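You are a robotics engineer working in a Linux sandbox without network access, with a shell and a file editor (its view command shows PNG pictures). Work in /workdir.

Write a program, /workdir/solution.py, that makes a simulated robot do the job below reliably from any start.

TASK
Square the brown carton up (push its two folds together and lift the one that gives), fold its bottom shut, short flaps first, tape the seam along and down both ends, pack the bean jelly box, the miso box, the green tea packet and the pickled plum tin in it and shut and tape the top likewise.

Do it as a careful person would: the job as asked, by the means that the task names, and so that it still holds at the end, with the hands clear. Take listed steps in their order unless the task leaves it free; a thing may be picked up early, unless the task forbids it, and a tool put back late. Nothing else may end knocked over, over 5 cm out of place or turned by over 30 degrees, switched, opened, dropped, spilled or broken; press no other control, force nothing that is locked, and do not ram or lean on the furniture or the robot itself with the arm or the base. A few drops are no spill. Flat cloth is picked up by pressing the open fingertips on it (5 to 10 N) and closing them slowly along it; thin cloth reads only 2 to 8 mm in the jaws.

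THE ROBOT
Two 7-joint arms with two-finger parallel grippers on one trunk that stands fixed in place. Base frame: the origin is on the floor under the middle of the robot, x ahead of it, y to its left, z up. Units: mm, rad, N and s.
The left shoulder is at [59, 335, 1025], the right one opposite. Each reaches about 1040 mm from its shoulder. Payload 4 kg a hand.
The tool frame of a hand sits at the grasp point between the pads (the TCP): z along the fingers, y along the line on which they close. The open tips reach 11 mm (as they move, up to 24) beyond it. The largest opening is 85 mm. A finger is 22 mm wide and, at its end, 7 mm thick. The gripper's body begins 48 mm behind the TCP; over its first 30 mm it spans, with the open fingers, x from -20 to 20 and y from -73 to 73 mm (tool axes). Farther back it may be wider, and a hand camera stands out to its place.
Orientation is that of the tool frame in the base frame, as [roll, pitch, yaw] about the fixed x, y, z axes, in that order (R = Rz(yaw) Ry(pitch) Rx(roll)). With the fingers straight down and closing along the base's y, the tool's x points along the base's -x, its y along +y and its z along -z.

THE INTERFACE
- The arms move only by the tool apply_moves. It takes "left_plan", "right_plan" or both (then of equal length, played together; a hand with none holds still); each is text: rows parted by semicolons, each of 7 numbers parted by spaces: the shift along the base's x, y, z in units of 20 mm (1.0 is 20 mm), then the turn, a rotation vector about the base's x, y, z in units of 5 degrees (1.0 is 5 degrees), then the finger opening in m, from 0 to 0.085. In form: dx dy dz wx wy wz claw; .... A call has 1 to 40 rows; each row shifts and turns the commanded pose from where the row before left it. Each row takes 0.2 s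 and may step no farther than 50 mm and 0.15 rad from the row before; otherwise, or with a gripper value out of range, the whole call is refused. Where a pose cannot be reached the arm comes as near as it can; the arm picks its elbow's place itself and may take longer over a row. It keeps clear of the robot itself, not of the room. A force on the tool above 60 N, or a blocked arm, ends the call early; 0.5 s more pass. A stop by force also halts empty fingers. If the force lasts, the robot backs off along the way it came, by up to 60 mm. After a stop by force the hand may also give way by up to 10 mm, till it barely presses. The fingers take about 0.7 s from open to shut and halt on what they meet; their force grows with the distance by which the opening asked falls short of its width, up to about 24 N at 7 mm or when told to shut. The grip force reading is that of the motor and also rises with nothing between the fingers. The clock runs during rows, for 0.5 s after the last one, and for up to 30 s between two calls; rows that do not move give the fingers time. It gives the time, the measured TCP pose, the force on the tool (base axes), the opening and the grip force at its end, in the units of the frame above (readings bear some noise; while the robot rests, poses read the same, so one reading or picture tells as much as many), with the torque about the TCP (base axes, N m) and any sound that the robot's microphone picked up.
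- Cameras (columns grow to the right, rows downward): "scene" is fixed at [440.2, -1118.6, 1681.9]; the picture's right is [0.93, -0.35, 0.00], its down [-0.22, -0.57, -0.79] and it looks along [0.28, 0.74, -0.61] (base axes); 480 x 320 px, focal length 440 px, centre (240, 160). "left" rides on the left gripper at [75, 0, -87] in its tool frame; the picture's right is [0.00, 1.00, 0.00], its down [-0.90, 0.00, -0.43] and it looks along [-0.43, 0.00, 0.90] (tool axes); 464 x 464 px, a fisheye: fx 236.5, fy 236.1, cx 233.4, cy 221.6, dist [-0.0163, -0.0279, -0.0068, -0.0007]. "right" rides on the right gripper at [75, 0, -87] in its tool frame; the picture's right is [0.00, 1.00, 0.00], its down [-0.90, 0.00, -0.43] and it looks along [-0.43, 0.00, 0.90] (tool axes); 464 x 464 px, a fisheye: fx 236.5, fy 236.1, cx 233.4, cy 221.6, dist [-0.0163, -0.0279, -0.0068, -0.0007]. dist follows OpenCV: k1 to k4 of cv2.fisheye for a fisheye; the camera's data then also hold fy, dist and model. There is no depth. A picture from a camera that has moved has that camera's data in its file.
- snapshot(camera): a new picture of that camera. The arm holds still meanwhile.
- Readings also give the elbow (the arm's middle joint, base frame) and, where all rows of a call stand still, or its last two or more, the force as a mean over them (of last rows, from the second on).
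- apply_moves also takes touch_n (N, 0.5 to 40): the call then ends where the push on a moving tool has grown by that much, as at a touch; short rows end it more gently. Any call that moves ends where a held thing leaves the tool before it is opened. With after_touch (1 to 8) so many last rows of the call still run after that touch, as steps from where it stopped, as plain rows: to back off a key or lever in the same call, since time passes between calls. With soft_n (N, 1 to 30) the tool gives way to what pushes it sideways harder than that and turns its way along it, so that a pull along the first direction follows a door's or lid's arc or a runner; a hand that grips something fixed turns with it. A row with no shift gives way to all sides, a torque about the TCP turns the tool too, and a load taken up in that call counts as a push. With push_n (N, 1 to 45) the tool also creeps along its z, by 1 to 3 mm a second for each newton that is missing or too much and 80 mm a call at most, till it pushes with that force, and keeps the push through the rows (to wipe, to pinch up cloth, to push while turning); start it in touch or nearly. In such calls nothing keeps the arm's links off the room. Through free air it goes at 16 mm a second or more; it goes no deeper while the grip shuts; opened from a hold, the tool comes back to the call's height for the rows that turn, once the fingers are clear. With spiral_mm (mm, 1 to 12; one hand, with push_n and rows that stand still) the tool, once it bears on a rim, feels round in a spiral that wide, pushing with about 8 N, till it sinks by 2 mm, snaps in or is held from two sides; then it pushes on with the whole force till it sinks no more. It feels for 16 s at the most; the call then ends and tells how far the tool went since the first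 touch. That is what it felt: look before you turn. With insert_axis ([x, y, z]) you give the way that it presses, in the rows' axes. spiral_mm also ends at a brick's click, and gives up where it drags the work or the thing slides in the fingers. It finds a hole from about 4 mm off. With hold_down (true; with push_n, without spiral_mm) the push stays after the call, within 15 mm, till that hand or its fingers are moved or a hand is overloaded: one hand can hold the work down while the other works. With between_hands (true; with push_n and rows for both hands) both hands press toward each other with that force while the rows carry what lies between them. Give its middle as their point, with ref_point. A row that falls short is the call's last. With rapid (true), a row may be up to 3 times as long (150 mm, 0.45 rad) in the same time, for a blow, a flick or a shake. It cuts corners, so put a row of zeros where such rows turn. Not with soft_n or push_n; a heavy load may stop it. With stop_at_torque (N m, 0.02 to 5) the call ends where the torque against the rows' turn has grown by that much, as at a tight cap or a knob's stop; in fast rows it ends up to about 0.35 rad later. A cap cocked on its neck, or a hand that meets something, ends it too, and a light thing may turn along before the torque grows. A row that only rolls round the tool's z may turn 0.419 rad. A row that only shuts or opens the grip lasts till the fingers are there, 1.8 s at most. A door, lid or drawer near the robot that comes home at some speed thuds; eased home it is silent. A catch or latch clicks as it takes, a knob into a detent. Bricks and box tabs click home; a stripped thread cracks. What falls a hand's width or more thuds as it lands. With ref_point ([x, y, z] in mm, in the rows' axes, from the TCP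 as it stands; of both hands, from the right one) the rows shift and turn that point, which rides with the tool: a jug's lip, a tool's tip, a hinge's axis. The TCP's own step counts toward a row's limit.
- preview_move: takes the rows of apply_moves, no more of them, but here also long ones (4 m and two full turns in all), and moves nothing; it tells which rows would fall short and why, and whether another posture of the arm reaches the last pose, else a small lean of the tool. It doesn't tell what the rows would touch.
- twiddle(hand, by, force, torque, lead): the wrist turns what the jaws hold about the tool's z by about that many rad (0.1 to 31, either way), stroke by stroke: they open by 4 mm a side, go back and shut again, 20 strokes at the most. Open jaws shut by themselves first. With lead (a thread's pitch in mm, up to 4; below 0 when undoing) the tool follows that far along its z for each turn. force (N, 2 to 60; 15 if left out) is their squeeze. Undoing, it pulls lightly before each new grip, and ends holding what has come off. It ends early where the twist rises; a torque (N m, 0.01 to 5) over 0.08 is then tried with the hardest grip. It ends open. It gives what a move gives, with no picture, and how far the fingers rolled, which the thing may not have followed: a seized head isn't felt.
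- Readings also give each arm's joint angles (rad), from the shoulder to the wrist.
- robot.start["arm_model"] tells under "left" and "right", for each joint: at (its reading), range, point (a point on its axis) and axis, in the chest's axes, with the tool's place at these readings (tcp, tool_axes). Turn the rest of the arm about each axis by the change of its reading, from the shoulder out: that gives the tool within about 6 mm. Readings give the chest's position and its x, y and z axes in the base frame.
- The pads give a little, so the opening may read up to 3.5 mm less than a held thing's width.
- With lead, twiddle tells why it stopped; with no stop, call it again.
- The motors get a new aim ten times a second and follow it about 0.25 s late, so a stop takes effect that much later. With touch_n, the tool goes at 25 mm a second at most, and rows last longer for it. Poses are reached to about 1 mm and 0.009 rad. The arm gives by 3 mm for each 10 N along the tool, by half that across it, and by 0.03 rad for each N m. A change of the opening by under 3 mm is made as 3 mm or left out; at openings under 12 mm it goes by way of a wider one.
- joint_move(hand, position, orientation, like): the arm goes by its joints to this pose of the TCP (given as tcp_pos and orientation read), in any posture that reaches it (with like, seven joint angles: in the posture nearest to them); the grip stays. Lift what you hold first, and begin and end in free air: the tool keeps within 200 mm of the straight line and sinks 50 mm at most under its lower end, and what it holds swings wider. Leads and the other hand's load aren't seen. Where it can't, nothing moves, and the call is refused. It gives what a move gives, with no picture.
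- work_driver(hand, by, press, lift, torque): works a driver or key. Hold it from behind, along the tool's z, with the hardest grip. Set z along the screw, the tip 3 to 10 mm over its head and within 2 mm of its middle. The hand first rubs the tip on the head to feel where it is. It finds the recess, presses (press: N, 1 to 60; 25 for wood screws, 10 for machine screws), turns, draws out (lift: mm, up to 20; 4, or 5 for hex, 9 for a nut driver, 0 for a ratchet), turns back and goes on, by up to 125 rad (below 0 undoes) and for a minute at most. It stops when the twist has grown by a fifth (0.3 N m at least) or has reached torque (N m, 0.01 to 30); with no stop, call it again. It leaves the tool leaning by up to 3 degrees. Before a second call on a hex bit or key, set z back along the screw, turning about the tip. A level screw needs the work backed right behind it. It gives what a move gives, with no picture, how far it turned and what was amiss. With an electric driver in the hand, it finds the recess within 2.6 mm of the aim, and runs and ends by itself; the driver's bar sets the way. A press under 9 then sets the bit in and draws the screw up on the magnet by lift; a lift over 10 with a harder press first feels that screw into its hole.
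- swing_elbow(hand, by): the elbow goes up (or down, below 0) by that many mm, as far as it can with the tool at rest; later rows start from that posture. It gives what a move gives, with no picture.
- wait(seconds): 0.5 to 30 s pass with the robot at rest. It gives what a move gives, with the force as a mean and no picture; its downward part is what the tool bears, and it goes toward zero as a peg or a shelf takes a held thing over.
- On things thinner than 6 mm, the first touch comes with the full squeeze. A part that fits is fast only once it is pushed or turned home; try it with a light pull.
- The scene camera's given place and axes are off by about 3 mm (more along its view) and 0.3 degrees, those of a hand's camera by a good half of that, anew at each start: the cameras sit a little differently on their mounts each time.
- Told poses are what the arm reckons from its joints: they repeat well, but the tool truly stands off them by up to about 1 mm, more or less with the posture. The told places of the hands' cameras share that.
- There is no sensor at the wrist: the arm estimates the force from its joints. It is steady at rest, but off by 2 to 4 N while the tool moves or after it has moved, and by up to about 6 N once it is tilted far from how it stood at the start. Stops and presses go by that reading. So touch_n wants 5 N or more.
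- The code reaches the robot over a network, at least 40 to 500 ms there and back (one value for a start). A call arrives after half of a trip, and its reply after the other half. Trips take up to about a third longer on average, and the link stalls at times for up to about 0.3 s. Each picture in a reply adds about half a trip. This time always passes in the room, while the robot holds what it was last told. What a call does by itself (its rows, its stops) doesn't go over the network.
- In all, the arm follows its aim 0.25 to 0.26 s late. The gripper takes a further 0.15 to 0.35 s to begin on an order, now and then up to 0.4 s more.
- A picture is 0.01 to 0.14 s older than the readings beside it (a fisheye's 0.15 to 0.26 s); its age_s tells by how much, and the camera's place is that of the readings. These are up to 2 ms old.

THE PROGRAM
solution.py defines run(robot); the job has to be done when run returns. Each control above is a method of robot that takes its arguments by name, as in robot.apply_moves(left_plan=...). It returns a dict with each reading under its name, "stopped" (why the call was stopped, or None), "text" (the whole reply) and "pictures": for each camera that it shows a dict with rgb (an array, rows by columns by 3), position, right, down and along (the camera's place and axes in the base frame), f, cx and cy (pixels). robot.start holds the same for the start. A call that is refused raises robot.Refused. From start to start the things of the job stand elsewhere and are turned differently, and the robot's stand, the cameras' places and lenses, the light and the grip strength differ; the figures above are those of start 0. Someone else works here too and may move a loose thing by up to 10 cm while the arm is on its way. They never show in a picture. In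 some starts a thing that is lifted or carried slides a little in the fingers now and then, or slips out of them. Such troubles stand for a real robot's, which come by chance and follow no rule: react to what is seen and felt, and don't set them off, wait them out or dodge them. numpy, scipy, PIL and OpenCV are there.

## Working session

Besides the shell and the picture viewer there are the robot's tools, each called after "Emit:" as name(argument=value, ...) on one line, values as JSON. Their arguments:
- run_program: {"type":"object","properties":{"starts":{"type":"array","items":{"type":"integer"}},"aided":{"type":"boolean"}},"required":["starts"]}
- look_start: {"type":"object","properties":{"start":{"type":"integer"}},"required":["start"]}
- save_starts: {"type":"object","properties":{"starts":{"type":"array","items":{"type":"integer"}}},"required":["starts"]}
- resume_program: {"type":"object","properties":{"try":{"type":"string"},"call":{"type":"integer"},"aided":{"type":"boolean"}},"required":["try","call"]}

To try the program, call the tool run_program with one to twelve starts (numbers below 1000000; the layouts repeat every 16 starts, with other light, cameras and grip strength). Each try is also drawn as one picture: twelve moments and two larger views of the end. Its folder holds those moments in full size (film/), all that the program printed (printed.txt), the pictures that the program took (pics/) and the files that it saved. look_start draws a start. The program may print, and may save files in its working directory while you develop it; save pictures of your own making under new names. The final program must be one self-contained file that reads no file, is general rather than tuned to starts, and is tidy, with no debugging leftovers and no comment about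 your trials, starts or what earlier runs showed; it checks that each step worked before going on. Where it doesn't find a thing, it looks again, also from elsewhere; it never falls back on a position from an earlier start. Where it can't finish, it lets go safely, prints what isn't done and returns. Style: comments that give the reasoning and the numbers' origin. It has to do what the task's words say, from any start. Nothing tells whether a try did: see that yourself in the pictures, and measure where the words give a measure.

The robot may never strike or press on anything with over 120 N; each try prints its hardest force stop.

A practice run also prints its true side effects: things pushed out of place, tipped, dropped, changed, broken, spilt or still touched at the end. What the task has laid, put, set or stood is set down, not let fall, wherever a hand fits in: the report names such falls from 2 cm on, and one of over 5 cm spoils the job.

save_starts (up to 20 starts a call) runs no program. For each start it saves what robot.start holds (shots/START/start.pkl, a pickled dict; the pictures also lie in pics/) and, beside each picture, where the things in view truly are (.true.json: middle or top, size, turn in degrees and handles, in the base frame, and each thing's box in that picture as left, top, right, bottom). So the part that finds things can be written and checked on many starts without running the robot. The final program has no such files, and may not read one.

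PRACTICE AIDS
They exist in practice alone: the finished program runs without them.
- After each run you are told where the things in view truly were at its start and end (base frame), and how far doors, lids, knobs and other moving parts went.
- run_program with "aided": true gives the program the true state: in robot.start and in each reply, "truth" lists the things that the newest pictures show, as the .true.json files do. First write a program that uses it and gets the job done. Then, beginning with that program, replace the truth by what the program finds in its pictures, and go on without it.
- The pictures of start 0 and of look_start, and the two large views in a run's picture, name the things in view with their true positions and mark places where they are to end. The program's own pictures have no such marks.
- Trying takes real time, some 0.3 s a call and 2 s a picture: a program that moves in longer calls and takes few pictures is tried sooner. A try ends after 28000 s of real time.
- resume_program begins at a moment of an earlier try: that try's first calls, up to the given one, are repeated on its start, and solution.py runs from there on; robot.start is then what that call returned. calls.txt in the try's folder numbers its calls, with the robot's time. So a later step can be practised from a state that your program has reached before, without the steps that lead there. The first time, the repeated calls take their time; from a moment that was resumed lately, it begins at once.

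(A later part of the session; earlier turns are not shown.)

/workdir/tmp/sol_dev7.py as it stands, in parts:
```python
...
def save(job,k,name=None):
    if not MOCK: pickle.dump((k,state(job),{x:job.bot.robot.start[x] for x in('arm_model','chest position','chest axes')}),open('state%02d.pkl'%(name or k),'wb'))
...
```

View /workdir/tmp/fin_hand.png

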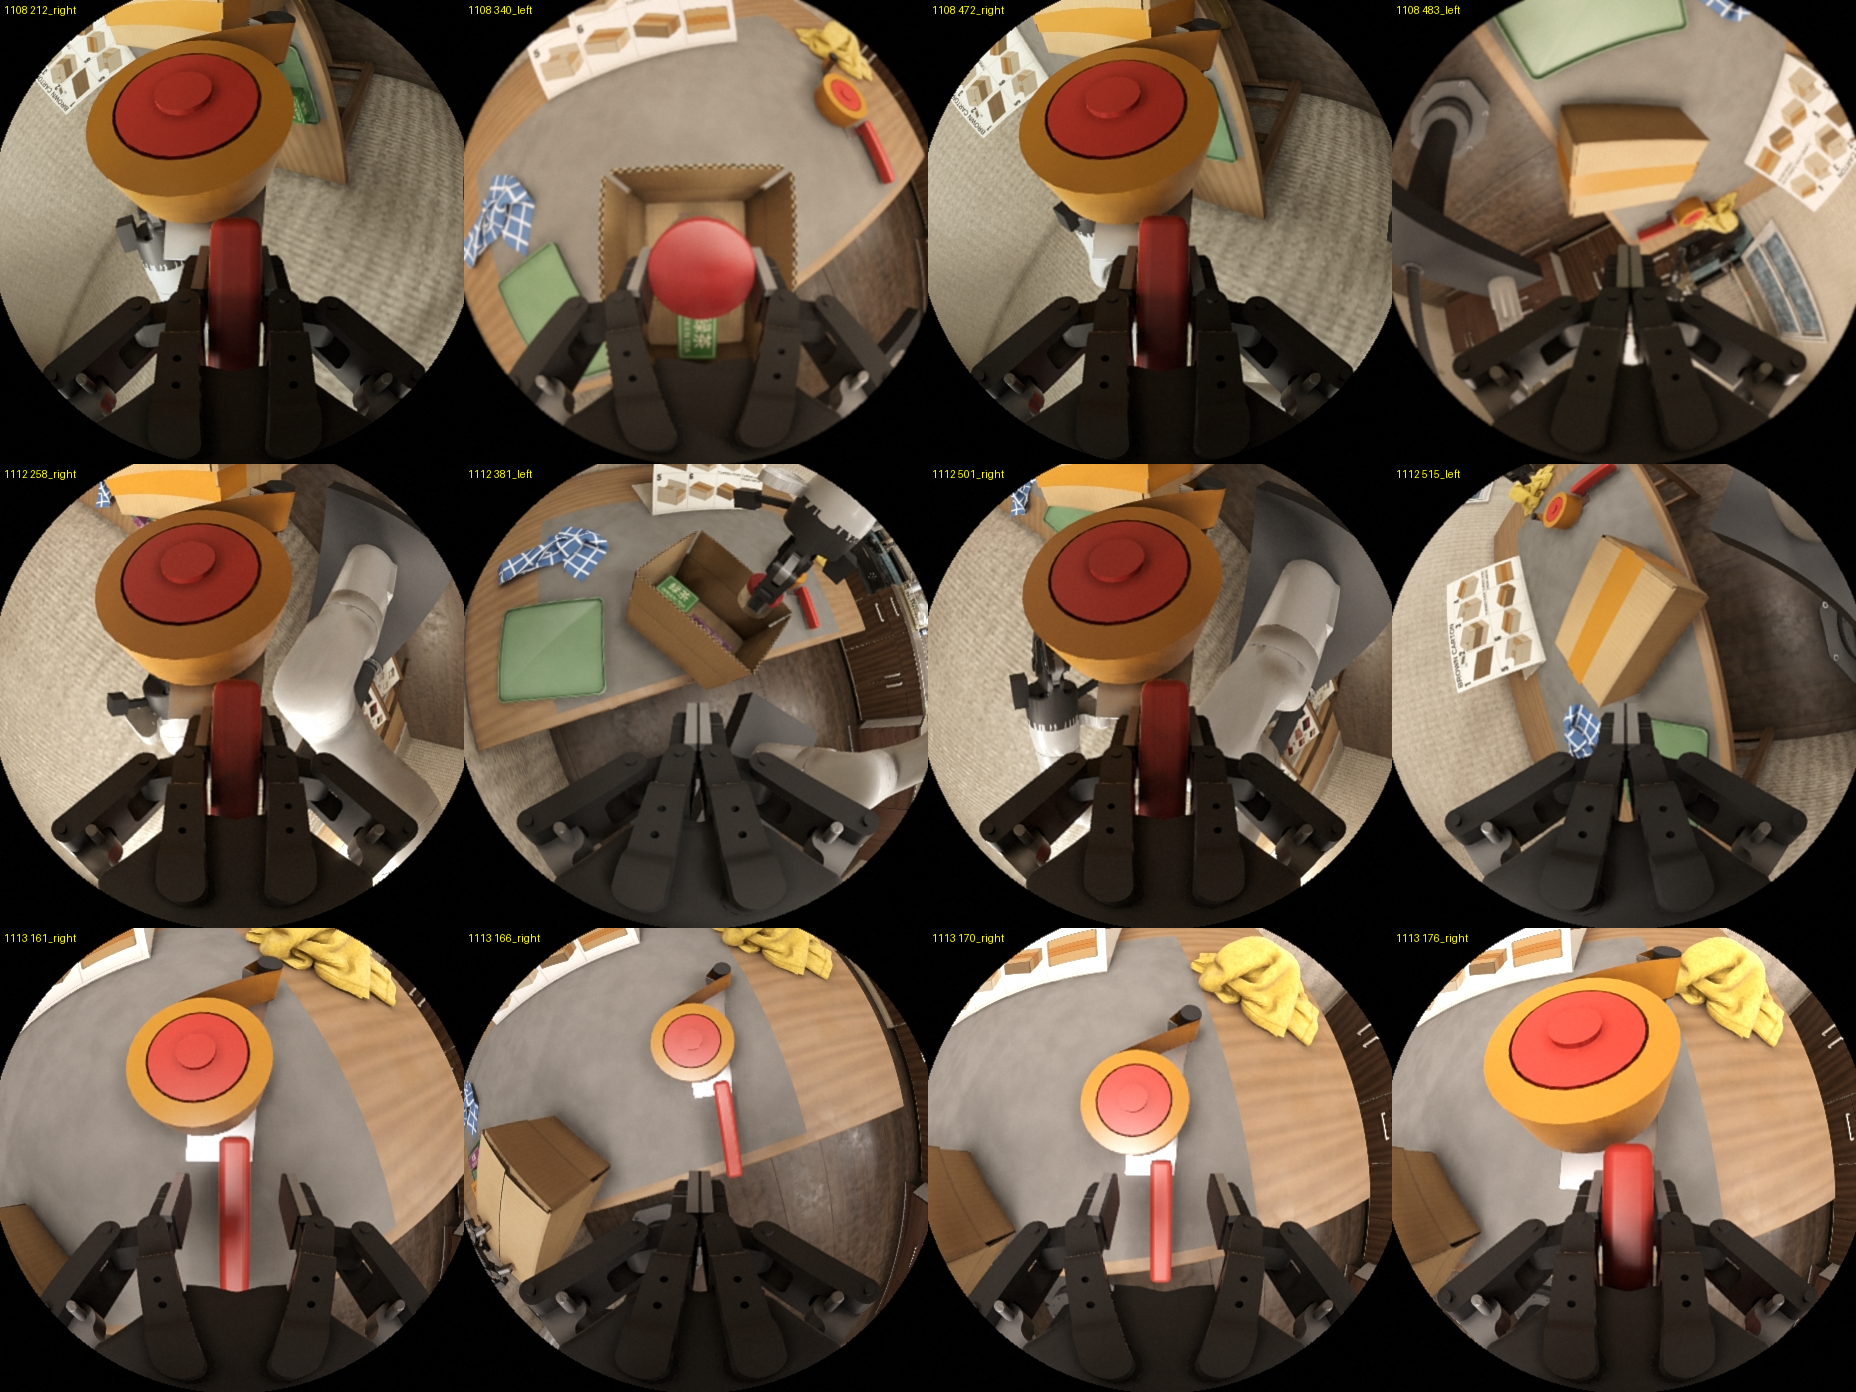

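View /workdir/tmp/fin_cut.png

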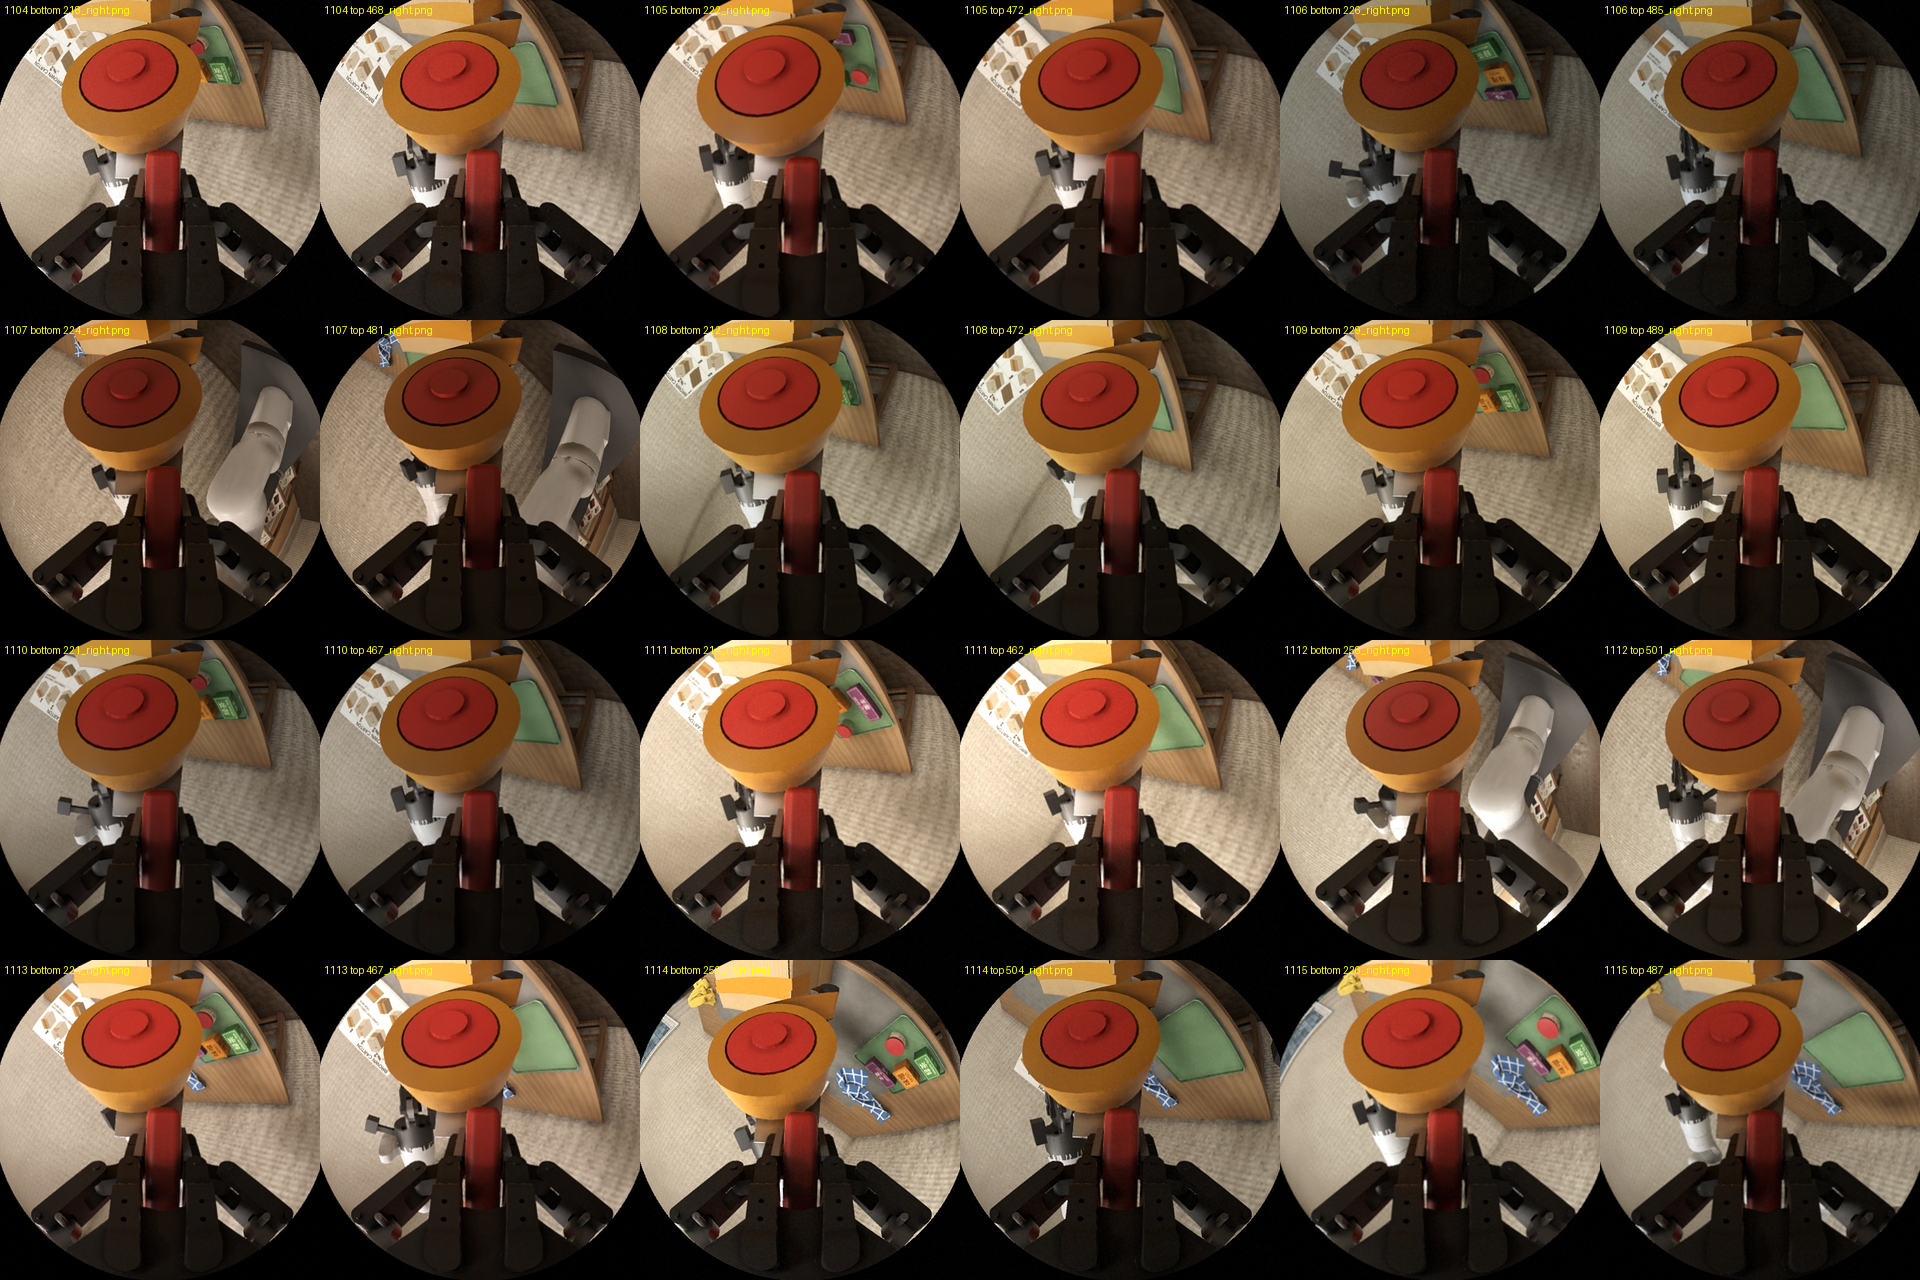

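```bash
cd /workdir && grep -n -i -E "truth|open\(|pickle|imread|imwrite|\.save\(|np\.load|debug|TODO|start [0-9]|trial|earlier run" solution.py; grep -n -E "^import|^from|print\(" solution.py; python3 - <<'E'
from PIL import Image, ImageDraw
import glob
W,H=480,360
im=Image.new('RGB',(4*W,3*H))
for k,s in enumerate(range(1104,1116)):
    f=sorted(glob.glob(f'runs/084_start{s}/film/*.png'))[11]
    box={1107:(150,150,390,330),1112:(100,150,340,330),1114:(190,160,430,340),1115:(190,170,430,350)}.get(s,(150,140,390,320))
    p=Image.open(f).convert('RGB').crop(box).resize((W,H),Image.LANCZOS).point(lambda v:min(255,int(255*(v/255)**0.75*1.1)))
    ImageDraw.Draw(p).text((4,4),str(s),fill='yellow'); im.paste(p,(k%4*W,k//4*H))
im.save('tmp/fin_ends.png')
E
```

```text
443:JELLY, MISO, TEA, TIN = GOODS = ("bean jelly box", "miso box", "green tea packet", "pickled plum tin")
1840:        """Looks where the carton is, or whether one of these rival states is nearer the truth.
7:import contextlib
8:import copy
9:import itertools
10:import re
12:import cv2
13:import numpy as np
14:from scipy.spatial.distance import cdist
15:from scipy.spatial.transform import Rotation
2540:                print("As I went to %s: %s." % (name, trouble))
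2572:            print("Not done: %s." % "; ".join(name for name, _ in steps[k:]))
2574:    print("The carton is packed, and taped shut at both ends.")
```

View /workdir/tmp/fin_ends.png

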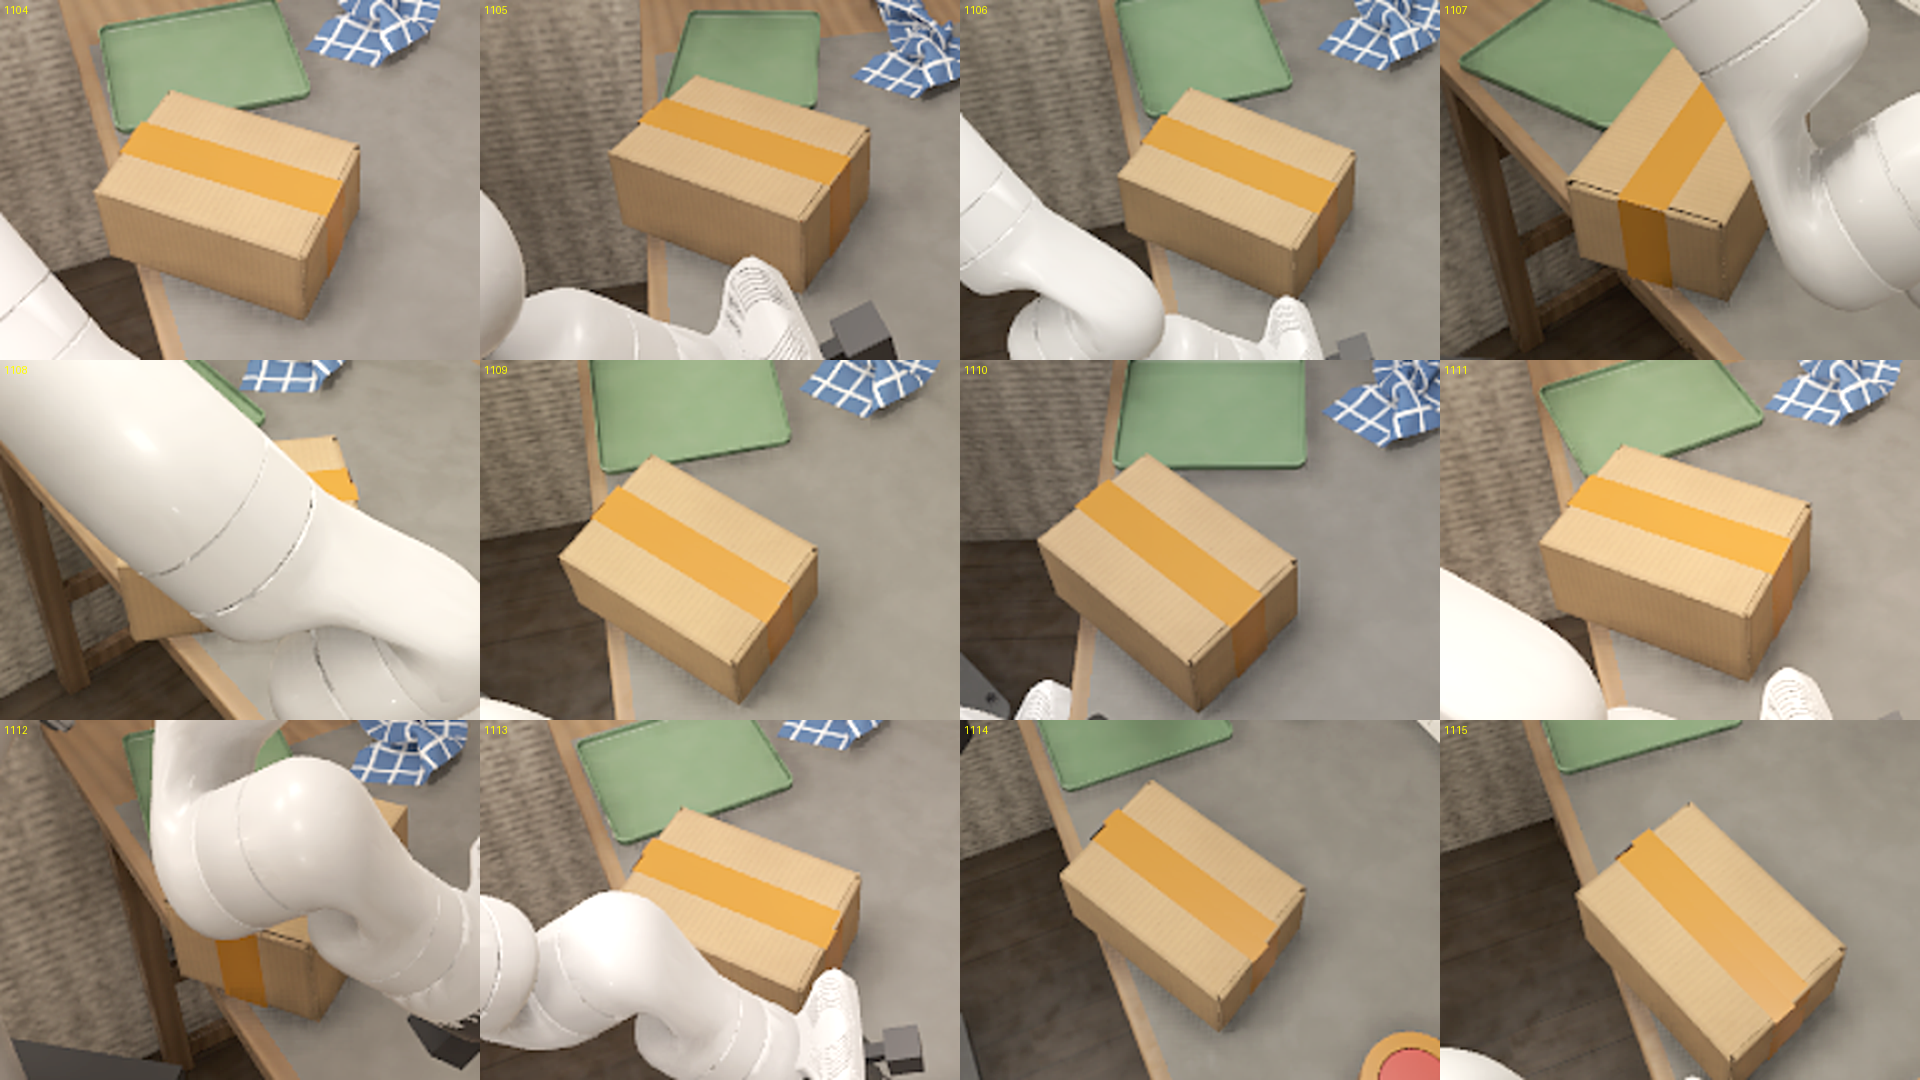

